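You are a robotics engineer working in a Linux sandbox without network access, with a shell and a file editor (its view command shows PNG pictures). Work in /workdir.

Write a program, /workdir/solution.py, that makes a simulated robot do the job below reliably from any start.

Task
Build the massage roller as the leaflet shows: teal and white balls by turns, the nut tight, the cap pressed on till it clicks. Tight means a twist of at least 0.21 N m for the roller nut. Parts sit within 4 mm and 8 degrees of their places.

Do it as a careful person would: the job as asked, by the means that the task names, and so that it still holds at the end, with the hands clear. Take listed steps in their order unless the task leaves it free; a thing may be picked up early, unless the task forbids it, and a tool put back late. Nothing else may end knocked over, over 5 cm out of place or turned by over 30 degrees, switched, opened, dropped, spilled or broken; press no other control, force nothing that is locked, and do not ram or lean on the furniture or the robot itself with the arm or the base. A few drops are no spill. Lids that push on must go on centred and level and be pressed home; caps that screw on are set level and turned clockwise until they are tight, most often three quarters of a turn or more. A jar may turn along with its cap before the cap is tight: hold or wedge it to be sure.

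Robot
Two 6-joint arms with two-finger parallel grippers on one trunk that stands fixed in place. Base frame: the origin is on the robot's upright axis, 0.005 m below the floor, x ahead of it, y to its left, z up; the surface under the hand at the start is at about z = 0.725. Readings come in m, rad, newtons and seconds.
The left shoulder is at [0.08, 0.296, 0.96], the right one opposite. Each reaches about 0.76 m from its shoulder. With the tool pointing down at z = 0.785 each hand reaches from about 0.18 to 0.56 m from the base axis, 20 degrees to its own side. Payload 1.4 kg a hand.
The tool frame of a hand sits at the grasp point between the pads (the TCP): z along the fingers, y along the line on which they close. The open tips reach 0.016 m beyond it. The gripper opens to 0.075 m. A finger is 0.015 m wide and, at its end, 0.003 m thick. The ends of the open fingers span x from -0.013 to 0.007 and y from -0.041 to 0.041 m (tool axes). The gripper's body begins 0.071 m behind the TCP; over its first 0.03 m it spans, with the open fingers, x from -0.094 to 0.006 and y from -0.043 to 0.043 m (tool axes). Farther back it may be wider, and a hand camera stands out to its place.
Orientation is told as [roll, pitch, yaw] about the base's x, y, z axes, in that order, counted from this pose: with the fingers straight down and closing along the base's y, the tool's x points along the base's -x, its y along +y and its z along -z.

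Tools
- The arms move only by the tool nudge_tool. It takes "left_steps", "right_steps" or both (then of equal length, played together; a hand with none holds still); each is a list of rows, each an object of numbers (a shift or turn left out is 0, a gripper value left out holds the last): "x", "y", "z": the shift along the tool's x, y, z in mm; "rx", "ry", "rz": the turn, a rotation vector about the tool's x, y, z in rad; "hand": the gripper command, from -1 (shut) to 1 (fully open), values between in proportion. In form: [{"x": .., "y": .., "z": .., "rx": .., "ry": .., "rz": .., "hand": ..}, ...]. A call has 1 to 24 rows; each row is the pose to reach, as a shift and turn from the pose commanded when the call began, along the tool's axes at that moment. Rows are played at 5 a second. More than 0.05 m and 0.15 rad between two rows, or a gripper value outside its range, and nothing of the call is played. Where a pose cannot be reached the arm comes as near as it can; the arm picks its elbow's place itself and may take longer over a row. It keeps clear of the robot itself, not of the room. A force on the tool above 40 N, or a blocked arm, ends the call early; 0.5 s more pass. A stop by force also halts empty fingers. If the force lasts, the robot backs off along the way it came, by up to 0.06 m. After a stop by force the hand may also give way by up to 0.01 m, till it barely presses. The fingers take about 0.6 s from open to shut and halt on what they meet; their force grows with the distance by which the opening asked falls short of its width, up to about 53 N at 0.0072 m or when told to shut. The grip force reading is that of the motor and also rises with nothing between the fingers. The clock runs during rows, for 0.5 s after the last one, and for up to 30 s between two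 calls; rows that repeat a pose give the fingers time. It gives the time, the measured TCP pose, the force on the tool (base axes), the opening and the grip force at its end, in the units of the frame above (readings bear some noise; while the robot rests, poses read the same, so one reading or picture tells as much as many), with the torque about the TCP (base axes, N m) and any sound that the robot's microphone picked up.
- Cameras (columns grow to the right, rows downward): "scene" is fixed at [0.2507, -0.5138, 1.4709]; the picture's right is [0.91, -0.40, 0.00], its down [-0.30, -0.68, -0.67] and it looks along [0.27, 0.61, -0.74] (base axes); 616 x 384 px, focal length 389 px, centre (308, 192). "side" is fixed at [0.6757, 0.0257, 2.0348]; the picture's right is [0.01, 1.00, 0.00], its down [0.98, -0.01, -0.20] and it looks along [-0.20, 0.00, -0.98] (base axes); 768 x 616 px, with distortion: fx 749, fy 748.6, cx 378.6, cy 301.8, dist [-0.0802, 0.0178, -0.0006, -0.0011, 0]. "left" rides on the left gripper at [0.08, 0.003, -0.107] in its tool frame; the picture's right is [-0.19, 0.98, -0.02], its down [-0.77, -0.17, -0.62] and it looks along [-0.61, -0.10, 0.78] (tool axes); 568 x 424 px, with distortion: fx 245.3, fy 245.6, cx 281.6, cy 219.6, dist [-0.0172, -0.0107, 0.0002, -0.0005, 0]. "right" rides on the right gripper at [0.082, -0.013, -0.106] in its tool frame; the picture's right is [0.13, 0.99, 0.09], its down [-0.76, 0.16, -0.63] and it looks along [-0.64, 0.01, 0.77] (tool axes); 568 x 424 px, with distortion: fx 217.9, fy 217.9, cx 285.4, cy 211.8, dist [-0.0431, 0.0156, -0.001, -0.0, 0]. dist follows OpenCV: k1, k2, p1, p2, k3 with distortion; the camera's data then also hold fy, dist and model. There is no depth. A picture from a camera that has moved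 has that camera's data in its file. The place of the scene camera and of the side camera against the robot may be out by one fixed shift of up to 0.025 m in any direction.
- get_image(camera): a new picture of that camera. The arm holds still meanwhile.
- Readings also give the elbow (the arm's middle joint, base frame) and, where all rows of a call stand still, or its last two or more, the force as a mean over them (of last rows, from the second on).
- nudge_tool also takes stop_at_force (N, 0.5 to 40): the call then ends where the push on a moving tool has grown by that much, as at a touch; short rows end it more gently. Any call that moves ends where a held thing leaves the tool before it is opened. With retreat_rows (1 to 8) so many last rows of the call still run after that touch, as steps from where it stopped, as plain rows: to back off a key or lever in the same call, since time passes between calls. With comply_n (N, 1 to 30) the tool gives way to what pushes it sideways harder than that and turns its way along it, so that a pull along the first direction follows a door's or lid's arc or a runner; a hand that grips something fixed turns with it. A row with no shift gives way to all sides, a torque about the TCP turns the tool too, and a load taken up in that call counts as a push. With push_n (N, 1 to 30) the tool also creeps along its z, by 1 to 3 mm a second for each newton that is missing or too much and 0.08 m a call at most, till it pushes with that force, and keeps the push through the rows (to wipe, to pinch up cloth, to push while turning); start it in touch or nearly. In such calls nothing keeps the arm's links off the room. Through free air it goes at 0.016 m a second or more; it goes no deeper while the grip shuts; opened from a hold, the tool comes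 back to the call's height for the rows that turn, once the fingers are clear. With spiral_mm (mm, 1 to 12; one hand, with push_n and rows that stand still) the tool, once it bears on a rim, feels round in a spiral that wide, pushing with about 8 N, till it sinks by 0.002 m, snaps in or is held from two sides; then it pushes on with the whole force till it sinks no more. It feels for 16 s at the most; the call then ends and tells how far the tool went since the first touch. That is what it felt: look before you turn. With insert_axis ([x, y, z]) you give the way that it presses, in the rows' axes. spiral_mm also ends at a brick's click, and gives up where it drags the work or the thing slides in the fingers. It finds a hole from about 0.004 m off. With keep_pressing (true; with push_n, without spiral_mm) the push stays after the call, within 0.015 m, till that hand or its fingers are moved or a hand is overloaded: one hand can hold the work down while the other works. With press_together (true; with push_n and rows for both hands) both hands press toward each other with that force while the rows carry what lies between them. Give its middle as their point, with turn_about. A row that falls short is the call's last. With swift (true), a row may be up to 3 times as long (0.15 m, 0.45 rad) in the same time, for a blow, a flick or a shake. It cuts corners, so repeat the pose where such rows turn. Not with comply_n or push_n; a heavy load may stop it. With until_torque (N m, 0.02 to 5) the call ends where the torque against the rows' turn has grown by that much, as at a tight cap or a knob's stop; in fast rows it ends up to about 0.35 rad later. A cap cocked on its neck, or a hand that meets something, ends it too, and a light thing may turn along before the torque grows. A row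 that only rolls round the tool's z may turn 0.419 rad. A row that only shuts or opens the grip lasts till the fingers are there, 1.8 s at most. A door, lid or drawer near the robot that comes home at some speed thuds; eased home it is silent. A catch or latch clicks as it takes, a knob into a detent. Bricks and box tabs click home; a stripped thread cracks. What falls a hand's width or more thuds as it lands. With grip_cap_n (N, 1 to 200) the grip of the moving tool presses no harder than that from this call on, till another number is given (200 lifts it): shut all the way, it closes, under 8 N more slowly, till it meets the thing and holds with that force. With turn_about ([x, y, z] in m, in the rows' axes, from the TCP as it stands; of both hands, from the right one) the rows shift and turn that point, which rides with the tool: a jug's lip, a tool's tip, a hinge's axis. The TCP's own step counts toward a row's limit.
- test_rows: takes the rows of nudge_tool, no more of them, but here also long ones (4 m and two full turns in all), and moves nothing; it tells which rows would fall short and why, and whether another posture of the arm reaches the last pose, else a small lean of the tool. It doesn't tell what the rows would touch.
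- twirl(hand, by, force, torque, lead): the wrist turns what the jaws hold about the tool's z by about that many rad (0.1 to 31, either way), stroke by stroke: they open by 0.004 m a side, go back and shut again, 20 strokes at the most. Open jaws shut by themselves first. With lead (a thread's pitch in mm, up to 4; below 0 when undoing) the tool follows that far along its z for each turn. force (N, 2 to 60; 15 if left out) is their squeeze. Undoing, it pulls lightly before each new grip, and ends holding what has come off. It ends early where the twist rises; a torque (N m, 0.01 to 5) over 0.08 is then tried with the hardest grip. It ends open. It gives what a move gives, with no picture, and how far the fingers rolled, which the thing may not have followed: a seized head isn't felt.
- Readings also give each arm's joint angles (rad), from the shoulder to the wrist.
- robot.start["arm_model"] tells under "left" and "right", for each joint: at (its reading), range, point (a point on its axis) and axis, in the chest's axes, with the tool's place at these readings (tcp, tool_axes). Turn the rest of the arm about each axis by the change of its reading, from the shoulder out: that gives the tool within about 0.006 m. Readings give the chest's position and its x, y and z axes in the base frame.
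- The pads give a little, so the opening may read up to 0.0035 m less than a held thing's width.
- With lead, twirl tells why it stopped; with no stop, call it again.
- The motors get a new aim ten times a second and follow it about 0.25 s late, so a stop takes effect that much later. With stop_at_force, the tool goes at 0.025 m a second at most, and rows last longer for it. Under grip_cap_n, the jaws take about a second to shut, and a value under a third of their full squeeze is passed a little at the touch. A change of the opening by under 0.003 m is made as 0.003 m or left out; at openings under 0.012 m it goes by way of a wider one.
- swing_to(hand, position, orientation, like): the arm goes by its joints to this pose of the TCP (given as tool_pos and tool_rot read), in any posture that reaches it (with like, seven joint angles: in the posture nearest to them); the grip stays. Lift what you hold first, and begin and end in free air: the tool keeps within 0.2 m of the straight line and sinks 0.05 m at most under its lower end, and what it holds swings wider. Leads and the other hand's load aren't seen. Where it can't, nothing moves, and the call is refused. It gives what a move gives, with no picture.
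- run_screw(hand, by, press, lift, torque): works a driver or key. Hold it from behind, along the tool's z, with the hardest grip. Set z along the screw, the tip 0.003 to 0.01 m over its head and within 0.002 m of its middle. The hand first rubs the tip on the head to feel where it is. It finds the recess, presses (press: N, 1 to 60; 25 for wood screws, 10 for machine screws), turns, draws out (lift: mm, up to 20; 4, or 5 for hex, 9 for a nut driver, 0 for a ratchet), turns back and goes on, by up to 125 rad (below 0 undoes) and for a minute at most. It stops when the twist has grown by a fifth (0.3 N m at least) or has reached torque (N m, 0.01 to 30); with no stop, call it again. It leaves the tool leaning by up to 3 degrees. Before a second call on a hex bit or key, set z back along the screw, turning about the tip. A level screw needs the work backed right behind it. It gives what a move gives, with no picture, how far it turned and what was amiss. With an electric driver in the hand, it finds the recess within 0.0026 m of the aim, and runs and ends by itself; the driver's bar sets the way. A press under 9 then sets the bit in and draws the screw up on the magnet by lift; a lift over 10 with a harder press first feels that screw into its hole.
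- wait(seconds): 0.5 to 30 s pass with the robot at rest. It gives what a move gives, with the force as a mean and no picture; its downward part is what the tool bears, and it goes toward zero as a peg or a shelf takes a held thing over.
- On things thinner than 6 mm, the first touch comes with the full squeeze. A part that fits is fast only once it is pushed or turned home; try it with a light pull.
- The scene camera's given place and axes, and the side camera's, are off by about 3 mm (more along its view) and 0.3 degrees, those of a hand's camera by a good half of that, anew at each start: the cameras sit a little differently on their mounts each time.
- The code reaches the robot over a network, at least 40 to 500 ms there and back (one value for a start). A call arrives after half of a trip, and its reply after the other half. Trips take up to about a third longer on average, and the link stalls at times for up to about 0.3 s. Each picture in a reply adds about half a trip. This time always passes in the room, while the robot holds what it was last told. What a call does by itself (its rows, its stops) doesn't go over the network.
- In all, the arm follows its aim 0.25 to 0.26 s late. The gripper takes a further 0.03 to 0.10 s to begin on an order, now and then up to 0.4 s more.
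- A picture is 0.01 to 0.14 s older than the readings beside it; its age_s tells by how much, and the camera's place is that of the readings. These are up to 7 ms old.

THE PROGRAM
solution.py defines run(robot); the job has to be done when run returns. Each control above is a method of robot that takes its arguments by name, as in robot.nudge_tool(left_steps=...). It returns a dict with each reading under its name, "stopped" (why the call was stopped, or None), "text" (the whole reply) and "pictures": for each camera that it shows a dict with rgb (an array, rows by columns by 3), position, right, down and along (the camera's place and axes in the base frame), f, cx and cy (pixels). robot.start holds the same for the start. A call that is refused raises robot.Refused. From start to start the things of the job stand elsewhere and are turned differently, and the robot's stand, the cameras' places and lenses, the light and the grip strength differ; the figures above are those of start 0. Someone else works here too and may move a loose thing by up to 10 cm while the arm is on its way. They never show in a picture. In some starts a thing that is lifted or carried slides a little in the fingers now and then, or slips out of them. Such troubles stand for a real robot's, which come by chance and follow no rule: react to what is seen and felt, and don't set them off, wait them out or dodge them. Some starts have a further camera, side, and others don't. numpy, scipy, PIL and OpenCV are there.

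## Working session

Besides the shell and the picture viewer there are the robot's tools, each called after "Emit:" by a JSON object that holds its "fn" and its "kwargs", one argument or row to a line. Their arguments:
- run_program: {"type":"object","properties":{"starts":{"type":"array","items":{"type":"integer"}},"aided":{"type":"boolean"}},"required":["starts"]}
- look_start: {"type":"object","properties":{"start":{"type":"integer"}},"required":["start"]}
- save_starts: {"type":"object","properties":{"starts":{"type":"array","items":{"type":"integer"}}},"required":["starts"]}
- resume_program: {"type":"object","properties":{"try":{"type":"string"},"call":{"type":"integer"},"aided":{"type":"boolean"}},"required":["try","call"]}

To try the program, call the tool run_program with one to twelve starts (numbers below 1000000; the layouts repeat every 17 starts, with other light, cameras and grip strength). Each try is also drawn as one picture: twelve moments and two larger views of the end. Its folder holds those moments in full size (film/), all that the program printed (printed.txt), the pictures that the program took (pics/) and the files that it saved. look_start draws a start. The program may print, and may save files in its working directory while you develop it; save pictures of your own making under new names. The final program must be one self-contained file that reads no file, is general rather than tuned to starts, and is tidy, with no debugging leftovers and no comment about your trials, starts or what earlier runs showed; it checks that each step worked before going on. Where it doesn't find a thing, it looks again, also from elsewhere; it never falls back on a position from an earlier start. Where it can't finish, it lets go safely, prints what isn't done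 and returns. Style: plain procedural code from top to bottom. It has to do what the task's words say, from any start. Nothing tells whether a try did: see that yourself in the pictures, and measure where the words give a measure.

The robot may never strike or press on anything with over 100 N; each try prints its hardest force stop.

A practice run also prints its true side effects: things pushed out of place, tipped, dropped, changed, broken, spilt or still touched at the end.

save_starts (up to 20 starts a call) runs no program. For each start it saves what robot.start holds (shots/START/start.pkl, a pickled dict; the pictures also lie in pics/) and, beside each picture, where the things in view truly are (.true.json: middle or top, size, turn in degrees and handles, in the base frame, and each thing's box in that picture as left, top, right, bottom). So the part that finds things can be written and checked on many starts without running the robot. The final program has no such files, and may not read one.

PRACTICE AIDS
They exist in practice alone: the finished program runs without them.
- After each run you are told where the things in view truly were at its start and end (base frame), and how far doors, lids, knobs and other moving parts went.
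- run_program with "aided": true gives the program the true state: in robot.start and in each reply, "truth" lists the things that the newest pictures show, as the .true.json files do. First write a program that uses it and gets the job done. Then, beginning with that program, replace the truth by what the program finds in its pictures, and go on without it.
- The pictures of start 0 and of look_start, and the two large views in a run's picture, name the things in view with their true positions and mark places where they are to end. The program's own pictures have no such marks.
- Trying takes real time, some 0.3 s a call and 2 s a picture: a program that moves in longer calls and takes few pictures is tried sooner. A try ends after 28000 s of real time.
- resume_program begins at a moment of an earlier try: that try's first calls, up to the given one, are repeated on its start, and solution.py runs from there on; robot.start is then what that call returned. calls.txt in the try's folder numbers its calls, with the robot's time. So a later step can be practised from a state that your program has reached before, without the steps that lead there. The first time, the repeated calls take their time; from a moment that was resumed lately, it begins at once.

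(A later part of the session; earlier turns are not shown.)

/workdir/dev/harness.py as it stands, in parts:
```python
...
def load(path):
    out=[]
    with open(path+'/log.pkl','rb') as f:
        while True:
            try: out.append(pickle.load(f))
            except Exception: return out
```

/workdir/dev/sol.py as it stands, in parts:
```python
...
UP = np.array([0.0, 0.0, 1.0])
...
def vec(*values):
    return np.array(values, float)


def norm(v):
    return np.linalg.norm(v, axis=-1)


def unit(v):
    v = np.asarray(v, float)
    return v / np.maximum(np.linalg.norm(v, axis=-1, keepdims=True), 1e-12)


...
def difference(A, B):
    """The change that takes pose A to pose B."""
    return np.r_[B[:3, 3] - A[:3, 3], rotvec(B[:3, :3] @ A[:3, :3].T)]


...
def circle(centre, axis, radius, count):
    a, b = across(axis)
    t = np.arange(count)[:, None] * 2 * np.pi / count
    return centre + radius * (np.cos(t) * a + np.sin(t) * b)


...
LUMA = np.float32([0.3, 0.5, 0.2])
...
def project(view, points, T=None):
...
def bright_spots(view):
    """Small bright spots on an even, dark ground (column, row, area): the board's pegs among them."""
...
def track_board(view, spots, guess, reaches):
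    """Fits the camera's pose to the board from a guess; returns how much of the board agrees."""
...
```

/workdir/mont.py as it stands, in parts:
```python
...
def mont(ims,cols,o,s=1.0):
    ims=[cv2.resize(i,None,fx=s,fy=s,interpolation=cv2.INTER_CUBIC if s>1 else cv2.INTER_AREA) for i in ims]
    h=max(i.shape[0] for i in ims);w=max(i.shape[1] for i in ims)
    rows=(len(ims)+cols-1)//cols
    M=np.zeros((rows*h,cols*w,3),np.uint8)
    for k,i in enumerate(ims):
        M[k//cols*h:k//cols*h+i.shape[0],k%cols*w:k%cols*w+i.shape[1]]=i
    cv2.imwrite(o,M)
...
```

```bash
cd /workdir && cat src/40_arms.py src/50_motion.py solution.py dev/harness.py mont.py crop.py
```

```text
# ---------------------------------------------------------------- where the hands truly are

HANDS = ("left", "right")
# How far each of an arm's errors may go: its base and its camera (shift, turn), then for each
# joint the offset, the sag per N m and the play.
ERROR_SPREAD = np.r_[np.repeat([15, 0.01, 0.1], [3, 2, 1]), np.repeat([0.7, 0.002], 3), np.repeat([0.05, 0.005, 0.002], 6)]
READING_SPREAD = np.repeat([0.1, 8e-4, 8e-4], [3, 3, 6])


def make_arm(robot, hand):
    start, model = robot.start, robot.start["arm_model"][hand]
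    chest = from_axes(start["chest axes"], start["chest position"])
    picture = start["pictures"].get(hand) or robot.get_image(camera=hand)["pictures"][hand]
    arm = {"robot": robot, "hand": hand, "side": 1 if hand == "left" else -1,
           "at": np.array(model["at"])[JOINTS], "range": np.array(model["range"])[JOINTS],
           "axes": unit(np.array(model["axis"])[JOINTS] @ chest[:3, :3].T),
           "points": apply(chest, 1000 * np.array(model["point"])[JOINTS]),
           "tool": chest @ from_axes(model["tool_axes"], model["tcp"]),
           "mount": inverse(read_pose(start, hand)) @ make_view(picture)["read"],
           "base": np.eye(4), "errors": np.zeros(30), "sightings": [], "held": None,
           "drag": np.array([[6, 28, 18, 12, 9, 7], [6, 21, 19, 12, 9, 7]]) / 1000}
    arm["aim"] = arm["at"].copy()
    take_reading(arm, start)
    return arm


def take_reading(arm, reply):
    hand = arm["hand"]
    q = np.array(reply[hand + "_joint angles"])[JOINTS]
    miss = np.r_[difference(forward(arm, q), read_pose(reply, hand)), np.zeros(6)]
    J = np.vstack([jacobian(arm, q), np.eye(6)])
    arm["q"] = q + np.linalg.lstsq(J / READING_SPREAD[:, None], miss / READING_SPREAD, rcond=None)[0]
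    arm["gap"], arm["reply"] = 1000 * reply[hand + "_finger_gap"], reply


def joint_loads(arm, q, strain):
    return np.array([np.ones(6), weight_torques(arm, q), np.tanh(strain / 0.003)])


def true_chain(arm, q, loads):
    errors = arm["errors"]
    base = changed(arm["base"], errors[:6])
    T, axes, points = chain(arm, q + (errors[12:].reshape(3, 6) * loads).sum(0))
    return base @ T, axes @ base[:3, :3].T, apply(base, points)


def tool_at(arm, q):
    """The true tool pose that goes with these joint readings."""
    return true_chain(arm, q, joint_loads(arm, q, np.zeros(6)))[0]


def tool_now(arm):
    return true_chain(arm, arm["q"], joint_loads(arm, arm["q"], arm["q"] - arm["aim"]))[0]


def camera_mount(arm):
    return changed(arm["mount"], arm["errors"][6:12])


def calibrate(arm, view):
    """Adds a located picture to the arm's sightings and fits the arm's errors to them all."""
    q = arm["q"]
    spread = 4 * np.linalg.inv(view["certainty"]) + np.diag(np.repeat([0.4, 0.0012], 3) ** 2)
    others = [s for s in arm["sightings"] if norm(s[0] - q) > 0.12]
    latest = (q, joint_loads(arm, q, q - arm["aim"]), view["T"], np.linalg.inv(spread))
    arm["sightings"] = others[:8] + others[8:][-30:] + [latest]
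    for _ in range(3 if len(others) < 6 else 1):
        H, g = np.diag(ERROR_SPREAD ** -2.0), -arm["errors"] / ERROR_SPREAD ** 2
        for q, loads, seen, weight in arm["sightings"]:
            tool, axes, points = true_chain(arm, q, loads)
            camera = tool @ camera_mount(arm)
            by_base = np.eye(6)
            by_base[:3, 3:] = np.cross(np.eye(3), camera[:3, 3] - arm["base"][:3, 3]).T
            by_joint = np.vstack([np.cross(axes, camera[:3, 3] - points).T, axes.T])
            J = np.hstack([by_base, np.kron(np.eye(2), tool[:3, :3])] + [by_joint * load for load in loads])
            H, g = H + J.T @ weight @ J, g + J.T @ weight @ difference(camera, seen)
        arm["errors"] = arm["errors"] + np.linalg.solve(H, g)


def reach(arm, goal, q=None):
    """Joint readings at which the tool truly has the goal pose; None if out of reach."""
    q = arm["q"] if q is None else q
    in_base = inverse(changed(arm["base"], arm["errors"][:6])) @ goal
    offset, sag = arm["errors"][12:18], arm["errors"][18:24]
    error = offset + sag * weight_torques(arm, q)
    true = joints_for(dict(arm, range=arm["range"] + error[:, None] + (0.04, -0.04)), in_base, q + error)
    return None if true is None else true - offset - sag * weight_torques(arm, true - error)


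# ---------------------------------------------------------------- moving

def tilted(yaw, pitch):
    """Tool axes with the fingers leaning by pitch toward the heading yaw, closing level."""
    return rot(yaw * UP) @ rot(vec(0, -pitch, 0)) @ FINGERS_DOWN


def send(arm, targets, gap=None, **options):
    aims = []
    for before, q in zip([arm["aim"]] + targets, targets):
        change = difference(forward(arm, before), forward(arm, q))
        aims += list(np.linspace(before, q, int(max(norm(change[:3]) / 46, norm(change[3:]) / 0.14)) + 2)[1:])
    for first in range(0, len(aims), 24):
        batch, origin = aims[first:first + 24], inverse(forward(arm, arm["aim"]))
        rows = [dict(zip(("x", "y", "z", "rx", "ry", "rz"), difference(np.eye(4), origin @ forward(arm, q)).tolist()))
                for q in batch]
        if gap is not None:
            rows[0]["hand"] = float(gap) / 37.5 - 1
        take_reading(arm, arm["robot"].nudge_tool(**{arm["hand"] + "_steps": rows}, **options))
        arm["aim"] = batch[-1]
        if arm["reply"]["stopped"]:
            print(arm["reply"]["stopped"])
            return False
    return True


def follow(arm, path, rest=3, gap=None):
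    aims = []
    for before, q in zip([arm["q"]] + path, path):
        way = np.clip((q - before) / 0.002, -1, 1)
        aims.append(q + way * np.where(way < 0, *arm["drag"]))
    return send(arm, aims + aims[-1:] * rest, gap)


def joint_path(arm, q0, q1):
    change = difference(forward(arm, q0), forward(arm, q1))
    count = int(max(norm(change[:3]) / 28, norm(change[3:]) / 0.08, np.abs(q1 - q0).max() / 0.12)) + 1
    return list(np.linspace(q0, q1, count + 1)[1:])


def look(arm):
    view = make_view(arm["robot"].get_image(camera=arm["hand"])["pictures"][arm["hand"]])
    view["score"] = track_board(view, bright_spots(view), tool_now(arm) @ camera_mount(arm), (8, 5, 3, 2))
    if view["score"] > 100:
        calibrate(arm, view)
    return view
import os;os.environ['OMP_NUM_THREADS']=os.environ['OPENBLAS_NUM_THREADS']='1'
import sys,pickle
sys.path.insert(0,'/workdir/dev')
from sol import *
def run(robot):
    A={h:make_arm(robot,h) for h in HANDS};V=[]
    try:body(robot,A,V)
    finally:
        for x in A.values():del x['robot']
        pickle.dump((A,V),open('log.pkl','wb'))
def body(robot,A,V):
    def rec(a,tag):
        g=tool_now(a)@camera_mount(a);v=look(a);v['rgb']=np.uint8(v['rgb']);del v['grey'],v['free']
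        v.update(tag=tag,hand=a['hand'],q=a['q'],aim=a['aim'],r=a['reply'],tools={h:tool_now(A[h]) for h in A},gaps={h:A[h]['gap'] for h in A});V.append(v)
        if tag=='calx':print(a['hand'],v['score'],(difference(g,v['T'])*[1,1,1,1e3,1e3,1e3]).round(1))
    def go(a,p,yaw,pitch,gap=None):
        s=a['side'];q=reach(a,pose(tilted(s*yaw,pitch),vec(*p)*[1,s,1]))
        if q is None:print('unreach',p);return
        follow(a,joint_path(a,a['q'],q),5,gap)
    for a in A.values():
        go(a,(370,200,970),-.4,0,0)
        v=make_view(robot.get_image(camera=a['hand'])['pictures'][a['hand']]);print(search_board(v,733))
        B=v['read']@inverse(v['T']);a['base']=inverse(pose(rot(rotvec(B[:3,:3])*UP),B[:3,3]));calibrate(a,v)
        for p in[((-120,230,200),-.9,.1),((-60,150,210),0,.2),((-150,120,170),.6,0),((-100,250,120),-.5,.3),((-30,220,190),-1.2,.3),((-160,330,200),-.6,0)]:
            go(a,*p);rec(a,'cal')
    rng=np.random.default_rng(1)
    a=A['left'];go(a,(-70,40,130),-.5,.5,30);rec(a,'cal');q0=a['q']
    for grp,n in(([3,4],32),([0,1],12)):
        for k in range(n):
            u=np.zeros(6);sg=np.sign(q0-a['q']+rng.normal(size=6)*.01);u[grp]=(sg*(np.where(sg<0,*a['drag'])+rng.uniform(-4,10,6)*1e-3))[grp]
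            aim=a['q']+u;d=vec(0,.003,0,0,0,0)
            send(a,[aim+d,aim-d,aim+d,aim,aim,aim] if k<16 and n>20 else [aim]*6);rec(a,'fine')
    b=A['right']
    for p,g in[(((-170,0,60),0,0),75),(((-170,0,60),0,0),0),(((-170,0,60),-1.5,0),40),(((-170,0,60),1.0,0),40)]:
        go(a,(-170,0,130),p[1],0,g);go(a,*p,g);rec(a,'self')
        for o in[((-120,140,90),-1.57,.3),((-230,140,60),-1.3,.4),((-60,130,90),-1.9,.3)]:
            go(b,*o,75);rec(b,'other')
"""recording wrapper for development runs"""
import pickle,time,sys,os
import numpy as np
class Rec:
    def __init__(s,robot,n=0):
        s._r=robot;s.start=robot.start;s.Refused=robot.Refused;s.n=n;s.f=open('log.pkl','wb');pickle.dump(('start',0,{},robot.start),s.f)
    def __getattr__(s,name):
        def call(**kw):
            s.n+=1;r=getattr(s._r,name)(**kw);pickle.dump((name,s.n,kw,r),s.f);s.f.flush();return r
        return call
def load(path):
    out=[]
    with open(path+'/log.pkl','rb') as f:
        while True:
            try: out.append(pickle.load(f))
            except Exception: return out
import sys,cv2,numpy as np
def mont(ims,cols,o,s=1.0):
    ims=[cv2.resize(i,None,fx=s,fy=s,interpolation=cv2.INTER_CUBIC if s>1 else cv2.INTER_AREA) for i in ims]
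    h=max(i.shape[0] for i in ims);w=max(i.shape[1] for i in ims)
    rows=(len(ims)+cols-1)//cols
    M=np.zeros((rows*h,cols*w,3),np.uint8)
    for k,i in enumerate(ims):
        M[k//cols*h:k//cols*h+i.shape[0],k%cols*w:k%cols*w+i.shape[1]]=i
    cv2.imwrite(o,M)
if __name__=='__main__':
    mont([cv2.imread(f) for f in sys.argv[4:]],int(sys.argv[2]),sys.argv[1],float(sys.argv[3]))
import sys,cv2
f,x0,y0,x1,y1,s,o=sys.argv[1:8]
im=cv2.imread(f)[int(y0):int(y1),int(x0):int(x1)]
im=cv2.resize(im,None,fx=float(s),fy=float(s),interpolation=cv2.INTER_CUBIC)
if len(sys.argv)>8: im=cv2.rotate(im,cv2.ROTATE_180)
cv2.imwrite(o,im)
```

```bash
cd /workdir && python3 -c "
import pickle,numpy as np
A,V=pickle.load(open('runs/009_start2/log.pkl','rb'))
for v in V[-9:]:
    print(v['tag'],v['hand'],v['r']['text'][:900].replace('\n',' | '));print(v['q'].round(3),v['aim'].round(3));print()
"; cat runs/009_start2/printed.txt; ls runs/009_start2 runs/004_start0/pics | head -70; cat shots/0/pics/000_side.true.json | head -c 1800
```

```text
other right time_s: 198.9 | left_tool_pos: [0.3662, -0.0003, 0.7556] | left_tool_rot: [0.003, -0.002, -0.087] | left_force: [0.0, 0.0, 1.5] | left_moment: [-0.04, 0.09, -0.08] | left_finger_gap: 0.0 | left_gripper_force: 43.4 | left_joint angles: [0.717, 0.972, 0.0, 1.302, 0.869, 1.576, 0.63] | left_elbow: [0.2391, 0.1432, 1.1091] | right_tool_pos: [0.3518, -0.11, 0.7885] | right_tool_rot: [0.01, -0.356, 1.379] | right_force: [5.7, 2.0, -2.7] | right_moment: [0.0, 0.02, 0.07] | right_finger_gap: 0.0746 | right_gripper_force: 0.1 | right_joint angles: [0.538, 0.438, 0.0, 2.098, 0.37, 1.3, -0.81] | right_elbow: [0.1731, -0.232, 1.1989] | right hand out of reach, approached as far as the arm can: row 1 (row 1: the arm would meet the other arm; short by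 0.04 m and 0.122 rad) | right joints allow a turn about the tool's z of: [2.967, 0.0] | chest position: [0.0001, -0.0001, 0.9601] | chest axes: [[1.0, 0.0, 0.0], [0.0, 1.0, 0.0], [0.0, 0.0, 1.
[ 0.538  0.439  2.098  0.37   1.301 -0.81 ] [ 0.351  0.778  1.41   0.919  1.225 -1.495]

self left time_s: 203.0 | left_tool_pos: [0.362, -0.0028, 0.7391] | left_tool_rot: [0.0, -0.004, 0.077] | left_force: [-0.3, 0.5, 2.2] | left_moment: [-0.08, -0.03, -0.1] | left_finger_gap: 0.0399 | left_gripper_force: 0.1 | left_joint angles: [0.714, 0.981, 0.0, 1.36, 0.799, 1.573, 0.792] | left_elbow: [0.2409, 0.143, 1.107] | left hand out of reach, approached as far as the arm can: row 1 (row 1: the arm would meet the other arm; short by 0.002 m and 0.07 rad) | right_tool_pos: [0.3518, -0.11, 0.7885] | right_tool_rot: [0.01, -0.356, 1.379] | right_force: [4.8, 1.8, -2.2] | right_moment: [0.01, 0.02, 0.06] | right_finger_gap: 0.0746 | right_gripper_force: 0.1 | right_joint angles: [0.538, 0.438, 0.0, 2.098, 0.37, 1.3, -0.81] | right_elbow: [0.1731, -0.232, 1.1989] | left joints allow a turn about the tool's z of: [0.0, -1.222] | chest position: [0.0001, -0.0001, 0.9601] | chest axes: [[1.0, 0.0, 0.0], [0.0, 1.0, 0.0], [0.0, 0.0, 1.0]]
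[0.714 0.98  1.36  0.799 1.573 0.792] [ 0.851  0.859  1.308  0.934  1.569 -0.749]

other right time_s: 204.5 | left_tool_pos: [0.362, -0.0029, 0.7391] | left_tool_rot: [0.0, -0.004, 0.078] | left_force: [-0.5, 0.4, 2.7] | left_moment: [0.02, 0.0, -0.08] | left_finger_gap: 0.0399 | left_gripper_force: 0.3 | left_joint angles: [0.714, 0.981, 0.0, 1.36, 0.799, 1.573, 0.794] | left_elbow: [0.2409, 0.143, 1.107] | right_tool_pos: [0.3451, -0.1041, 0.7873] | right_tool_rot: [0.016, -0.358, 1.346] | right_force: [5.3, 2.1, -3.0] | right_moment: [-0.03, 0.08, 0.03] | right_finger_gap: 0.0746 | right_gripper_force: 0.1 | right_joint angles: [0.562, 0.433, 0.0, 2.115, 0.347, 1.309, -0.754] | right_elbow: [0.1709, -0.2298, 1.2] | right hand out of reach, approached as far as the arm can: row 1 (row 1: the arm would meet the other arm; short by 0.022 m and 0.105 rad) | right joints allow a turn about the tool's z of: [2.967, 0.0] | chest position: [0.0001, -0.0001, 0.9601] | chest axes: [[1.0, 0.0, 0.0], [0.0, 1.0, 0.0], [0.0, 0.0,
[ 0.562  0.433  2.115  0.347  1.309 -0.754] [ 0.401  0.542  1.812  0.642  1.261 -1.101]

other right time_s: 205.9 | left_tool_pos: [0.362, -0.0029, 0.7391] | left_tool_rot: [0.0, -0.004, 0.08] | left_force: [0.2, -0.1, 3.4] | left_moment: [0.02, 0.01, -0.09] | left_finger_gap: 0.0399 | left_gripper_force: 0.1 | left_joint angles: [0.714, 0.981, 0.0, 1.36, 0.799, 1.573, 0.794] | left_elbow: [0.2409, 0.143, 1.107] | right_tool_pos: [0.346, -0.1038, 0.7874] | right_tool_rot: [0.014, -0.36, 1.335] | right_force: [5.8, 1.9, -3.3] | right_moment: [0.0, 0.05, 0.05] | right_finger_gap: 0.0746 | right_gripper_force: 0.1 | right_joint angles: [0.562, 0.433, 0.0, 2.115, 0.342, 1.311, -0.744] | right_elbow: [0.1709, -0.2298, 1.2] | right hand out of reach, approached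 as far as the arm can: row 1 (row 1: the arm would meet the other arm; short by 0.047 m and 0.105 rad) | right joints allow a turn about the tool's z of: [2.967, 0.0] | chest position: [0.0001, -0.0001, 0.9601] | chest axes: [[1.0, 0.0, 0.0], [0.0, 1.0, 0.0], [0.0, 0.0, 1.0
[ 0.562  0.433  2.115  0.342  1.311 -0.743] [ 0.57   0.215  2.444  0.117  1.288 -0.637]

other right time_s: 207.4 | left_tool_pos: [0.362, -0.0029, 0.7391] | left_tool_rot: [0.0, -0.004, 0.08] | left_force: [0.3, 0.4, 2.3] | left_moment: [0.0, -0.02, -0.07] | left_finger_gap: 0.0399 | left_gripper_force: 0.0 | left_joint angles: [0.714, 0.981, 0.0, 1.36, 0.799, 1.573, 0.794] | left_elbow: [0.2409, 0.143, 1.107] | right_tool_pos: [0.346, -0.1038, 0.7874] | right_tool_rot: [0.014, -0.36, 1.335] | right_force: [4.9, 2.3, -2.0] | right_moment: [0.02, 0.04, 0.06] | right_finger_gap: 0.0746 | right_gripper_force: 0.1 | right_joint angles: [0.562, 0.433, 0.0, 2.115, 0.342, 1.311, -0.744] | right_elbow: [0.1709, -0.2298, 1.2] | right hand out of reach, approached as far as the arm can: row 1 (row 1: the arm would meet the other arm; short by 0.037 m and 0.105 rad) | right joints allow a turn about the tool's z of: [2.967, 0.0] | chest position: [0.0001, -0.0001, 0.9601] | chest axes: [[1.0, 0.0, 0.0], [0.0, 1.0, 0.0], [0.0, 0.0, 1.0
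[ 0.562  0.433  2.115  0.342  1.311 -0.743] [ 0.352  0.776  1.414  0.917  1.225 -1.495]

self left time_s: 211.9 | left_tool_pos: [0.3576, -0.0047, 0.7369] | left_tool_rot: [0.003, 0.011, 0.174] | left_force: [2.4, -2.1, 4.8] | left_moment: [-0.14, -0.1, -0.03] | left_finger_gap: 0.0399 | left_gripper_force: 0.0 | left_joint angles: [0.716, 0.977, 0.0, 1.379, 0.794, 1.566, 0.89] | left_elbow: [0.2401, 0.143, 1.1081] | left hand out of reach, approached as far as the arm can: row 1 (row 1: the arm would meet the other arm; short by 0.024 m and 0.14 rad) | right_tool_pos: [0.346, -0.1038, 0.7874] | right_tool_rot: [0.014, -0.36, 1.337] | right_force: [5.4, 1.9, -2.6] | right_moment: [0.01, 0.07, 0.12] | right_finger_gap: 0.0746 | right_gripper_force: 0.1 | right_joint angles: [0.562, 0.433, 0.0, 2.115, 0.342, 1.312, -0.744] | right_elbow: [0.1709, -0.2298, 1.2] | left joints allow a turn about the tool's z of: [0.0, -1.047] | chest position: [-0.0, -0.0001, 0.9601] | chest axes: [[1.0, 0.0, 0.0001], [0.0, 1.0, 0.0], [-0.0001,
[0.715 0.977 1.38  0.794 1.565 0.889] [0.664 0.737 1.56  0.823 1.578 1.591]

other right time_s: 213.4 | left_tool_pos: [0.3576, -0.0047, 0.7369] | left_tool_rot: [0.003, 0.011, 0.176] | left_force: [3.5, -1.3, 4.1] | left_moment: [-0.11, -0.09, -0.09] | left_finger_gap: 0.0399 | left_gripper_force: 0.0 | left_joint angles: [0.714, 0.977, 0.0, 1.379, 0.794, 1.566, 0.89] | left_elbow: [0.2401, 0.143, 1.1081] | right_tool_pos: [0.3441, -0.1019, 0.7876] | right_tool_rot: [0.016, -0.354, 1.327] | right_force: [6.1, 2.7, -2.1] | right_moment: [-0.02, 0.09, 0.09] | right_finger_gap: 0.0746 | right_gripper_force: 0.1 | right_joint angles: [0.571, 0.433, 0.0, 2.115, 0.342, 1.319, -0.726] | right_elbow: [0.1701, -0.2289, 1.2] | right hand out of reach, approached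 as far as the arm can: row 1 (row 1: the arm would meet the other arm; short by 0.021 m and 0.105 rad) | right joints allow a turn about the tool's z of: [2.967, 0.0] | chest position: [-0.0, -0.0001, 0.9601] | chest axes: [[1.0, 0.0, 0.0001], [0.0, 1.0, 0.0], [-0
[ 0.571  0.432  2.115  0.342  1.319 -0.726] [ 0.401  0.541  1.812  0.642  1.261 -1.101]

other right time_s: 214.9 | left_tool_pos: [0.3576, -0.0047, 0.7369] | left_tool_rot: [0.003, 0.011, 0.176] | left_force: [2.1, -1.4, 4.2] | left_moment: [-0.11, -0.09, -0.05] | left_finger_gap: 0.0399 | left_gripper_force: 0.1 | left_joint angles: [0.714, 0.977, 0.0, 1.379, 0.794, 1.566, 0.89] | left_elbow: [0.2401, 0.143, 1.1081] | right_tool_pos: [0.344, -0.1019, 0.7875] | right_tool_rot: [0.018, -0.352, 1.321] | right_force: [4.7, 2.6, -1.6] | right_moment: [0.01, 0.08, 0.07] | right_finger_gap: 0.0746 | right_gripper_force: 0.0 | right_joint angles: [0.571, 0.433, 0.0, 2.115, 0.342, 1.319, -0.723] | right_elbow: [0.1701, -0.2289, 1.2] | right hand out of reach, approached as far as the arm can: row 1 (row 1: the arm would meet the other arm; short by 0.043 m and 0.122 rad) | right joints allow a turn about the tool's z of: [2.967, 0.0] | chest position: [-0.0, -0.0001, 0.9601] | chest axes: [[1.0, 0.0, 0.0001], [0.0, 1.0, 0.0], [-0.0
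[ 0.571  0.433  2.115  0.343  1.319 -0.722] [ 0.561  0.215  2.444  0.117  1.288 -0.637]

other right time_s: 216.4 | left_tool_pos: [0.3576, -0.0047, 0.7369] | left_tool_rot: [0.003, 0.011, 0.176] | left_force: [2.6, -1.1, 3.8] | left_moment: [-0.12, -0.12, -0.05] | left_finger_gap: 0.0399 | left_gripper_force: 0.1 | left_joint angles: [0.714, 0.977, 0.0, 1.379, 0.794, 1.566, 0.89] | left_elbow: [0.2401, 0.143, 1.1081] | right_tool_pos: [0.344, -0.1019, 0.7875] | right_tool_rot: [0.018, -0.352, 1.321] | right_force: [4.4, 2.3, -2.3] | right_moment: [-0.03, 0.08, 0.06] | right_finger_gap: 0.0746 | right_gripper_force: 0.0 | right_joint angles: [0.571, 0.433, 0.0, 2.115, 0.342, 1.319, -0.723] | right_elbow: [0.1701, -0.2289, 1.2] | right hand out of reach, approached as far as the arm can: row 1 (row 1: the arm would meet the other arm; short by 0.037 m and 0.105 rad) | right joints allow a turn about the tool's z of: [2.967, 0.0] | chest position: [-0.0, -0.0001, 0.9601] | chest axes: [[1.0, 0.0, 0.0001], [0.0, 1.0, 0.0], [-0.
[ 0.571  0.433  2.115  0.343  1.319 -0.722] [ 0.352  0.776  1.414  0.917  1.225 -1.495]

446.0
457.0
runs/004_start0/pics:
000_left.json
000_left.png
000_right.json
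000_right.png
000_scene.json
000_scene.png
000_side.json
000_side.png
004_left.json
004_left.png
006_left.json
006_left.png
009_left.json
009_left.png
011_left.json
011_left.png
014_left.json
014_left.png
016_left.json
016_left.png
019_left.json
019_left.png
021_left.json
021_left.png
024_left.json
024_left.png
026_left.json
026_left.png
029_left.json
029_left.png
031_left.json
031_left.png
034_left.json
034_left.png
036_left.json
036_left.png
039_left.json
039_left.png
041_left.json
041_left.png
044_left.json
044_left.png
046_left.json
046_left.png
049_left.json
049_left.png
051_left.json
051_left.png
054_left.json
054_left.png
056_left.json
056_left.png
058_left.json
058_left.png
061_left.json
061_left.png
063_right.json
063_right.png
066_right.json
066_right.png
068_right.json
068_right.png
071_right.json
071_right.png
073_right.json
073_right.png
076_right.json
076_right.png
078_right.json
{"time_s": 0.0, "things": [{"name": "steel rod", "centre": [0.627, 0.233, 0.786], "size": [0.008, 0.008, 0.106], "yaw": -47.0, "tilt": 0, "foot_top_z": [0.733, 0.839], "box": [501, 416, 516, 424]}, {"name": "steel rod", "centre": [0.616, 0.204, 0.786], "size": [0.008, 0.008, 0.106], "yaw": 6.0, "tilt": 0, "foot_top_z": [0.733, 0.839], "box": [484, 410, 497, 418]}, {"name": "steel rod", "centre": [0.618, 0.182, 0.786], "size": [0.008, 0.008, 0.106], "yaw": -72.0, "tilt": 0, "foot_top_z": [0.733, 0.839], "box": [471, 411, 484, 419]}, {"name": "steel rod", "centre": [0.625, 0.141, 0.786], "size": [0.008, 0.008, 0.106], "yaw": 33.0, "tilt": 0, "foot_top_z": [0.733, 0.839], "box": [447, 416, 458, 424]}, {"name": "massage ball", "centre": [0.53, 0.256, 0.746], "size": [0.031, 0.031, 0.027], "yaw": -128.0, "tilt": 0, "foot_top_z": [0.733, 0.76], "box": [506, 356, 524, 373]}, {"name": "massage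 ball", "centre": [0.395, -0.245, 0.738], "size": [0.031, 0.031, 0.027], "yaw": -163.0, "tilt": 0, "foot_top_z": [0.725, 0.752], "box": [218, 284, 236, 301]}, {"name": "massage ball", "centre": [0.465, 0.189, 0.746], "size": [0.031, 0.031, 0.027], "yaw": 178.0, "tilt": 0, "foot_top_z": [0.733, 0.76], "box": [466, 320, 483, 337]}, {"name": "massage ball", "centre": [0.466, 0.128, 0.746], "size": [0.031, 0.031, 0.027], "yaw": 57.0, "tilt": 0, "foot_top_z": [0.733, 0.76], "box": [432, 321, 449, 338]}, {"name": "massage ball", "centre": [0.439, -0.034, 0.746], "size": [0.031, 0.031, 0.027], "yaw": -116.0, "tilt": 0, "foot_top_z": [0.733, 0.76], "box": [338, 306, 355, 323]}, {"name": "massage ball", "centre": [0.427, -0.136, 0.746], "size": [0.031, 0.031, 0.027], "yaw": -137.0, "tilt": 0, "foot_top_z": [0.733, 0.76], "box": [280, 300, 297, 317]}, {"name": "massage ball", "centre": [0.317, -0.23
```

View /workdir/start0/pics/000_scene.png

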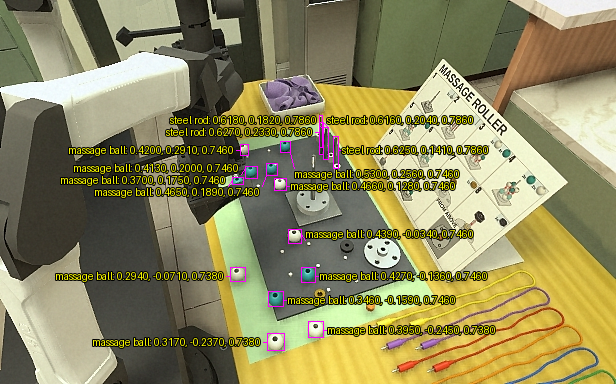

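```bash
cd /workdir && cat > dev/t5.py <<'E'
import sys,pickle;sys.path.insert(0,'/workdir/dev');sys.path.insert(0,'/workdir')
from sol import *
from mont import mont
V,P=pickle.load(open('/tmp/V0b.pkl','rb'))
print(type(V),len(V),V[0].keys())
start,log,pics=pickle.load(open('runs/004_start0/log.pkl','rb'))
print(type(pics[0]),len(pics), pics[0].keys() if isinstance(pics[0],dict) else [type(x) for x in pics[0]])
for i,v in enumerate(V): print(i,v['T'][:3,3].round(3),v['T'][:3,2].round(2))
E
python3 dev/t5.py
```

```text
<class 'list'> 39 dict_keys(['rgb', 'grey', 'f', 'c', 'dist', 'read', 'spots', 'hand', 'r', 'qc', 'T', 'P', 'dark', 'E', 'G', 'cov', 'res'])
<class 'tuple'> 49 [<class 'str'>, <class 'str'>, <class 'dict'>, <class 'dict'>, <class 'dict'>]
0 [-164.324  210.425  279.749] [ 0.58 -0.15 -0.8 ]
1 [-133.021  195.354  220.667] [ 0.77 -0.19 -0.61]
2 [-99.569 184.397 172.244] [ 0.84 -0.22 -0.5 ]
3 [-93.828 184.204 112.672] [ 0.9  -0.23 -0.36]
4 [-100.857  288.687  138.362] [ 0.73 -0.52 -0.45]
5 [-141.008  172.465  173.592] [ 0.58 -0.55 -0.6 ]
6 [-150.468   98.435  159.236] [ 0.74 -0.45 -0.5 ]
7 [-141.042   93.492  130.373] [ 0.78 -0.47 -0.41]
8 [-147.308   95.472  182.039] [ 0.76 -0.47 -0.44]
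9 [-126.041   87.047  254.131] [ 0.78 -0.48 -0.41]
10 [-91.587  62.304 275.005] [ 0.77 -0.49 -0.42]
11 [-77.224 150.556 274.711] [ 0.39 -0.76 -0.52]
12 [-87.684 169.815 169.623] [ 0.42 -0.75 -0.51]
13 [-175.811  124.243  275.416] [ 0.74 -0.41 -0.53]
14 [-214.713  172.7    300.698] [ 0.7  -0.26 -0.67]
15 [-217.714  174.38   200.043] [ 0.56 -0.24 -0.79]
16 [-224.909   93.527  196.288] [ 0.47 -0.38 -0.79]
17 [-242.551  284.378  192.175] [ 0.47 -0.35 -0.81]
18 [-315.473  311.506  337.041] [ 0.57  0.14 -0.81]
19 [-137.239 -277.785  264.813] [ 0.68  0.2  -0.7 ]
20 [-110.167 -276.356  183.284] [ 0.83  0.24 -0.5 ]
21 [-104.517 -304.49   117.734] [ 0.87  0.18 -0.46]
22 [-108.514 -222.895  161.048] [ 0.81  0.37 -0.46]
23 [ -88.037 -210.19   114.369] [ 0.83  0.39 -0.4 ]
24 [ -46.889 -234.151  116.667] [ 0.9   0.32 -0.31]
25 [ -45.184 -233.179  155.808] [ 0.89  0.31 -0.32]
26 [ -39.865 -310.593  109.933] [ 0.68  0.66 -0.33]
27 [-153.954 -266.211  173.505] [ 0.64  0.25 -0.73]
28 [-150.843 -264.994  150.627] [ 0.66  0.26 -0.7 ]
29 [-154.224 -154.139  146.733] [ 0.71  0.55 -0.44]
30 [-136.604 -137.022  139.873] [ 0.75  0.58 -0.32]
31 [-133.655 -134.352  184.865] [ 0.75  0.58 -0.33]
32 [-112.473 -111.892  248.057] [ 0.75  0.59 -0.29]
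33 [ -60.751 -191.61   212.131] [ 0.38  0.87 -0.33]
34 [ -42.897 -191.178  139.987] [ 0.39  0.87 -0.3 ]
35 [-177.431 -199.783  204.651] [ 0.57  0.39 -0.72]
36 [-240.903 -289.431  180.798] [ 0.63  0.27 -0.73]
37 [-256.972 -170.196  187.368] [ 0.69  0.09 -0.72]
38 [-274.067 -442.049  330.263] [ 0.67 -0.24 -0.71]
```

```bash
cd /workdir && cat > dev/viz.py <<'E'
import sys,pickle;sys.path.insert(0,'/workdir/dev');sys.path.insert(0,'/workdir')
import os;os.environ['OMP_NUM_THREADS']=os.environ['OPENBLAS_NUM_THREADS']='1'
from sol import *
from mont import mont
np.set_printoptions(suppress=True,linewidth=170,precision=2)
def frame(v,p):
    d=unit(p-v['T'][:3,3]);r=unit(np.cross(d,UP));return r,np.cross(r,d),d
def zoom(v,p,half=30,s=6,pts=(),grid=0,hv=None,text=None,gain=1):
    p=vec(*p);r,u,d=frame(v,p);hv=hv or half
    a=(np.arange(int(2*half*s))+.5)/s-half;b=(np.arange(int(2*hv*s))+.5)/s-hv
    P=p+a[None,:,None]*r-b[:,None,None]*u
    im=cv2.remap(np.float32(v['rgb']),np.float32(project(v,P)),None,cv2.INTER_CUBIC)
    im=np.ascontiguousarray(np.uint8(np.clip(im*gain,0,255))[...,::-1]);e=v['T'][:3,3];D=norm(p-e)
    for k,X in enumerate(pts):
        X=np.reshape(X,(-1,3))-e;X=X*(D/(X@d))[:,None]
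        for x,y in zip((X@r+half)*s-.5,(hv-X@u)*s-.5):
            if abs(x)<5e3 and abs(y)<5e3:cv2.circle(im,(int(x*16),int(y*16)),10,[(0,0,255),(0,255,0),(255,0,255),(0,255,255),(255,100,0)][k%5],-1,cv2.LINE_AA,4)
    if text is not None:cv2.putText(im,str(text),(3,13),0,.45,(0,255,255),1,cv2.LINE_AA)
    return im
def thaw(v):
    v['rgb']=np.float32(v['rgb']);v['grey']=v['rgb']@LUMA
    if 'free' not in v:v['free']=np.ones(v['grey'].shape,np.uint8)
    return v
E
cat > dev/t5.py <<'E'
from viz import *
V0,P=pickle.load(open('/tmp/V0b.pkl','rb'));V=[]
for o in V0:
    v=thaw(dict(rgb=o['rgb'],f=o['f'],c=o['c']-.5,dist=o['dist'],hand=o['hand']));T=o['T'].copy();T[:3,3]*=1000
    s=track_board(v,bright_spots(v),T,(8,5,3,2,2));v['score']=s;print(len(V),s,difference(T,v['T'])*[1,1,1,1e3,1e3,1e3],np.sqrt(np.diag(np.linalg.inv(v['certainty'])))[:3]);V.append(v)
    v['rgb']=np.uint8(v['rgb']);del v['grey'],v['free']
pickle.dump(V,open('/workdir/dev/V4.pkl','wb'))
mont([zoom(V[i],(0,0,20),48,4,text=i,hv=40) for i in (5,6,7,11,12,15,29,30,34)],3,'v/a.png')
E
python3 dev/t5.py
```

```text
0 189.0 [ -0.     0.     0.   -15.17  11.21  12.86] [20. 20. 20.]
1 180.0 [-0.    0.   -0.   -2.76  6.27  7.52] [20. 20. 20.]
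2 158.0 [ -0.01  -0.    -0.   -30.48  24.28  41.9 ] [20. 20. 20.]
3 0.0 [0. 0. 0. 0. 0. 0.] [20. 20. 20.]
4 158.0 [  0.     0.     0.   -16.67  -5.99  26.61] [20. 20. 20.]
5 134.0 [-0.    0.   -0.   -2.34 16.7  19.39] [20. 20. 20.]
6 0.0 [ 0.  0.  0. -0.  0.  0.] [20. 20. 20.]
7 158.0 [ -0.    -0.    -0.   -30.     4.04  11.43] [20. 20. 20.]
8 60.0 [ -0.    -0.     0.01 -24.57 -13.81 -15.73] [20. 20. 20.]
9 0.0 [0. 0. 0. 0. 0. 0.] [20. 20. 20.]
10 0.0 [0. 0. 0. 0. 0. 0.] [20. 20. 20.]
11 189.0 [ -0.     0.01  -0.    35.07  12.63 -30.72] [20. 20. 20.]
12 0.0 [0. 0. 0. 0. 0. 0.] [20. 20. 20.]
13 159.0 [ -0.    -0.     0.   -31.34 -13.73  -8.29] [20. 20. 20.]
14 233.0 [ -0.    -0.     0.   -23.68   0.52   3.26] [20. 20. 20.]
15 0.0 [0. 0. 0. 0. 0. 0.] [20. 20. 20.]
16 0.0 [0. 0. 0. 0. 0. 0.] [20. 20. 20.]
17 0.0 [0. 0. 0. 0. 0. 0.] [20. 20. 20.]
18 158.0 [-0.    0.   -0.    3.19 12.69  2.81] [20. 20. 20.]
19 158.0 [ -0.     0.    -0.    19.47   6.59 -23.31] [20. 20. 20.]
20 158.0 [-0.01 -0.   -0.   -0.84 18.54 -4.65] [20. 20. 20.]
21 0.0 [0. 0. 0. 0. 0. 0.] [20. 20. 20.]
22 158.0 [-0.   -0.   -0.   -1.67  8.55 -5.66] [20. 20. 20.]
23 158.0 [  0.    -0.     0.    13.98 -13.87 -13.97] [20. 20. 20.]
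24 0.0 [0. 0. 0. 0. 0. 0.] [20. 20. 20.]
25 0.0 [0. 0. 0. 0. 0. 0.] [20. 20. 20.]
26 60.0 [ 0.   -0.   -0.   -5.9   9.29 -3.28] [20. 20. 20.]
27 136.0 [  0.    -0.     0.     2.94 -12.72   2.32] [20. 20. 20.]
28 51.0 [-0.    0.   -0.   -0.19  6.08 -0.74] [20. 20. 20.]
29 91.0 [ -0.    -0.01  -0.01 -19.76  11.73  -3.93] [20. 20. 20.]
30 158.0 [  0.    -0.01  -0.     0.31  -4.4  -30.41] [20. 20. 20.]
31 187.0 [  0.    -0.     0.   -11.55 -15.64 -12.66] [20. 20. 20.]
32 168.0 [  0.    -0.01   0.   -16.95 -18.06   0.02] [20. 20. 20.]
33 0.0 [0. 0. 0. 0. 0. 0.] [20. 20. 20.]
34 158.0 [ -0.    -0.    -0.     2.24   4.08 -11.09] [20. 20. 20.]
35 104.0 [-0.   -0.   -0.   -6.74 16.34  6.79] [20. 20. 20.]
36 0.0 [0. 0. 0. 0. 0. 0.] [20. 20. 20.]
37 0.0 [0. 0. 0. 0. 0. 0.] [20. 20. 20.]
38 0.0 [0. 0. 0. 0. 0. 0.] [20. 20. 20.]
```

View /workdir/v/a.png

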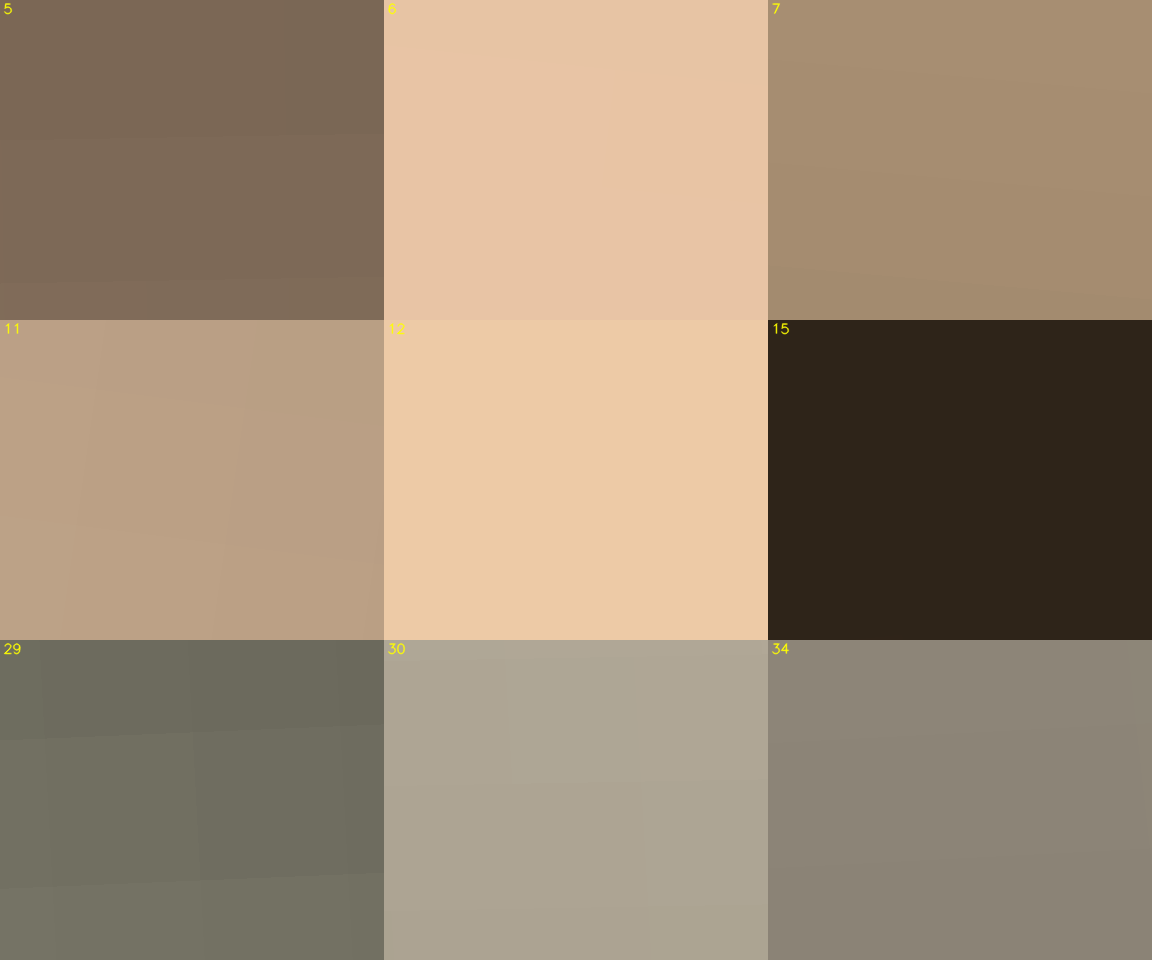

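```bash
cd /workdir && sed -i 's/;T\[:3,3\]\*=1000//' dev/t5.py && python3 dev/t5.py | head -40
```

```text
0 428.0 [-0.43 -0.06 -0.13  0.01 -2.19  0.52] [0.22 0.17 0.22]
1 274.0 [-0.32 -0.03 -0.18 -0.2  -2.27  0.63] [0.2  0.14 0.21]
2 191.0 [-0.34 -0.02 -0.16 -0.17 -2.5   0.37] [0.19 0.16 0.2 ]
3 137.0 [-0.49 -0.41  0.79 -0.08  0.53  0.7 ] [0.11 0.19 0.15]
4 133.0 [-0.21  0.18  0.47 -0.16 -0.26  0.66] [0.16 0.18 0.33]
5 281.0 [-0.12  0.1   0.11 -0.61 -1.02 -0.23] [0.13 0.12 0.13]
6 218.0 [-0.11  0.19  0.13 -0.48 -1.03 -0.23] [0.17 0.2  0.19]
7 178.0 [-0.11  0.04 -0.06 -0.56 -1.55  0.46] [0.18 0.19 0.26]
8 225.0 [-0.2   0.11  0.08 -0.71 -1.21  0.17] [0.17 0.19 0.18]
9 319.0 [-0.32  0.47 -0.24 -1.43 -2.16 -0.1 ] [0.35 0.33 0.23]
10 306.0 [-0.64  0.44 -0.18 -1.26 -2.71  0.13] [0.39 0.33 0.29]
11 353.0 [-0.56  0.8   0.14 -1.57 -1.67  0.41] [0.37 0.33 0.19]
12 290.0 [-0.24  0.21  0.13 -1.22 -0.98  0.33] [0.2  0.14 0.14]
13 405.0 [-0.49  0.21 -0.27 -0.72 -2.49  0.05] [0.25 0.27 0.22]
14 467.0 [-0.47  0.19 -0.26 -0.63 -2.22  0.21] [0.23 0.26 0.27]
15 352.0 [-0.13  0.2  -0.21 -0.58 -1.56 -0.25] [0.12 0.17 0.18]
16 235.0 [-0.1  -0.13  0.03  0.17 -0.88  0.07] [0.16 0.25 0.24]
17 318.0 [-0.43  0.01 -0.64 -0.68 -3.01  0.01] [0.28 0.15 0.32]
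18 256.0 [-0.74  0.05 -1.57 -0.39 -4.25 -0.83] [0.51 0.95 0.77]
19 380.0 [-0.23  0.37  0.52 -0.61 -1.13 -0.17] [0.3  0.14 0.23]
20 239.0 [-0.41  0.22  0.24 -0.22 -1.79 -0.57] [0.21 0.15 0.26]
21 142.0 [-0.64  0.52  0.68 -1.98 -0.29 -4.57] [0.19 0.26 0.23]
22 247.0 [-0.07  0.14  0.26  0.02 -0.93 -0.44] [0.14 0.1  0.14]
23 185.0 [-0.23  0.21  0.45 -0.22 -0.49 -0.29] [0.1  0.1  0.15]
24 151.0 [-0.21  0.24  0.38 -0.4  -0.64 -1.49] [0.15 0.15 0.18]
25 172.0 [-0.25  0.29  0.42 -0.63 -0.98 -1.33] [0.21 0.17 0.25]
26 178.0 [-0.15  0.26  0.05  0.69 -1.38 -0.38] [0.12 0.12 0.19]
27 261.0 [ 0.    0.16  0.53 -0.55 -0.46  0.14] [0.15 0.09 0.19]
28 261.0 [-0.08  0.18  0.32 -0.3  -0.8   0.01] [0.13 0.08 0.16]
29 291.0 [-0.11  0.29  0.35 -0.07 -0.69 -0.12] [0.1  0.11 0.13]
30 197.0 [-0.83  0.34  0.21  0.   -1.67 -3.07] [0.19 0.18 0.22]
31 247.0 [-0.39 -0.08 -0.03  0.91 -1.9  -0.02] [0.23 0.21 0.2 ]
32 263.0 [-0.5  -0.21  0.21  0.63 -1.62 -0.8 ] [0.44 0.35 0.39]
33 307.0 [-0.45  0.04  0.27  0.71 -1.54 -0.38] [0.28 0.21 0.18]
34 276.0 [-0.14  0.09  0.27  0.67 -0.52 -0.49] [0.2  0.1  0.16]
35 419.0 [ 0.09  0.15  0.24  0.05 -0.71 -0.21] [0.13 0.14 0.17]
36 343.0 [-0.14  0.09 -0.28  0.57 -1.57  0.15] [0.16 0.12 0.32]
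37 307.0 [-0.34  0.46  0.4  -0.71 -0.77 -0.91] [0.14 0.21 0.22]
38 188.0 [-0.01 -1.13  2.26  0.13  2.33 -0.48] [0.64 0.92 1.03]
```

View /workdir/v/a.png

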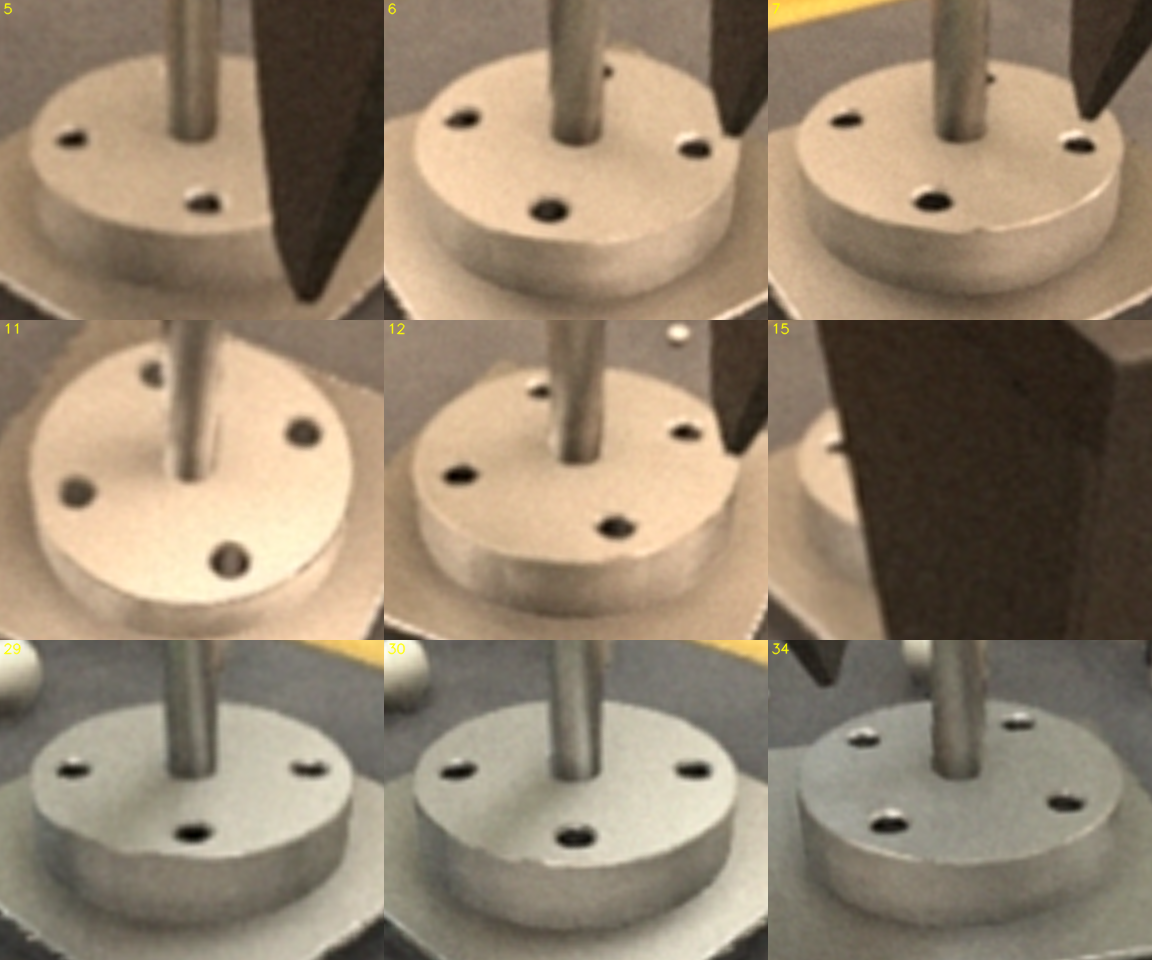

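```bash
cd /workdir && cat > dev/t6.py <<'E'
from viz import *
V=pickle.load(open('/workdir/dev/V4.pkl','rb'))
ims=[]
for i in (8,9,10,31,32,33,12):
    r,u,d=frame(V[i],vec(0,0,95))
    ims.append(zoom(V[i],(0,0,95),14,6,text=i,hv=80,pts=[[vec(0,0,z)+9*r for z in range(0,181,10)],[vec(0,0,z)+11*r for z in range(0,181,50)]]))
mont(ims,7,'v/a.png')
# ortho photos
ims=[]
for i in (14,35,19,13):
    v=V[i];X,Y=np.meshgrid(np.arange(160,-240,-1.),np.arange(320,-320,-1.),indexing='ij')
    ims.append(cv2.remap(v['rgb'],np.float32(project(v,np.dstack([X,Y,X*0+6]))),None,cv2.INTER_CUBIC)[...,::-1])
mont(ims,2,'v/b.png')
E
python3 dev/t6.py
```

```text
(no output)
```

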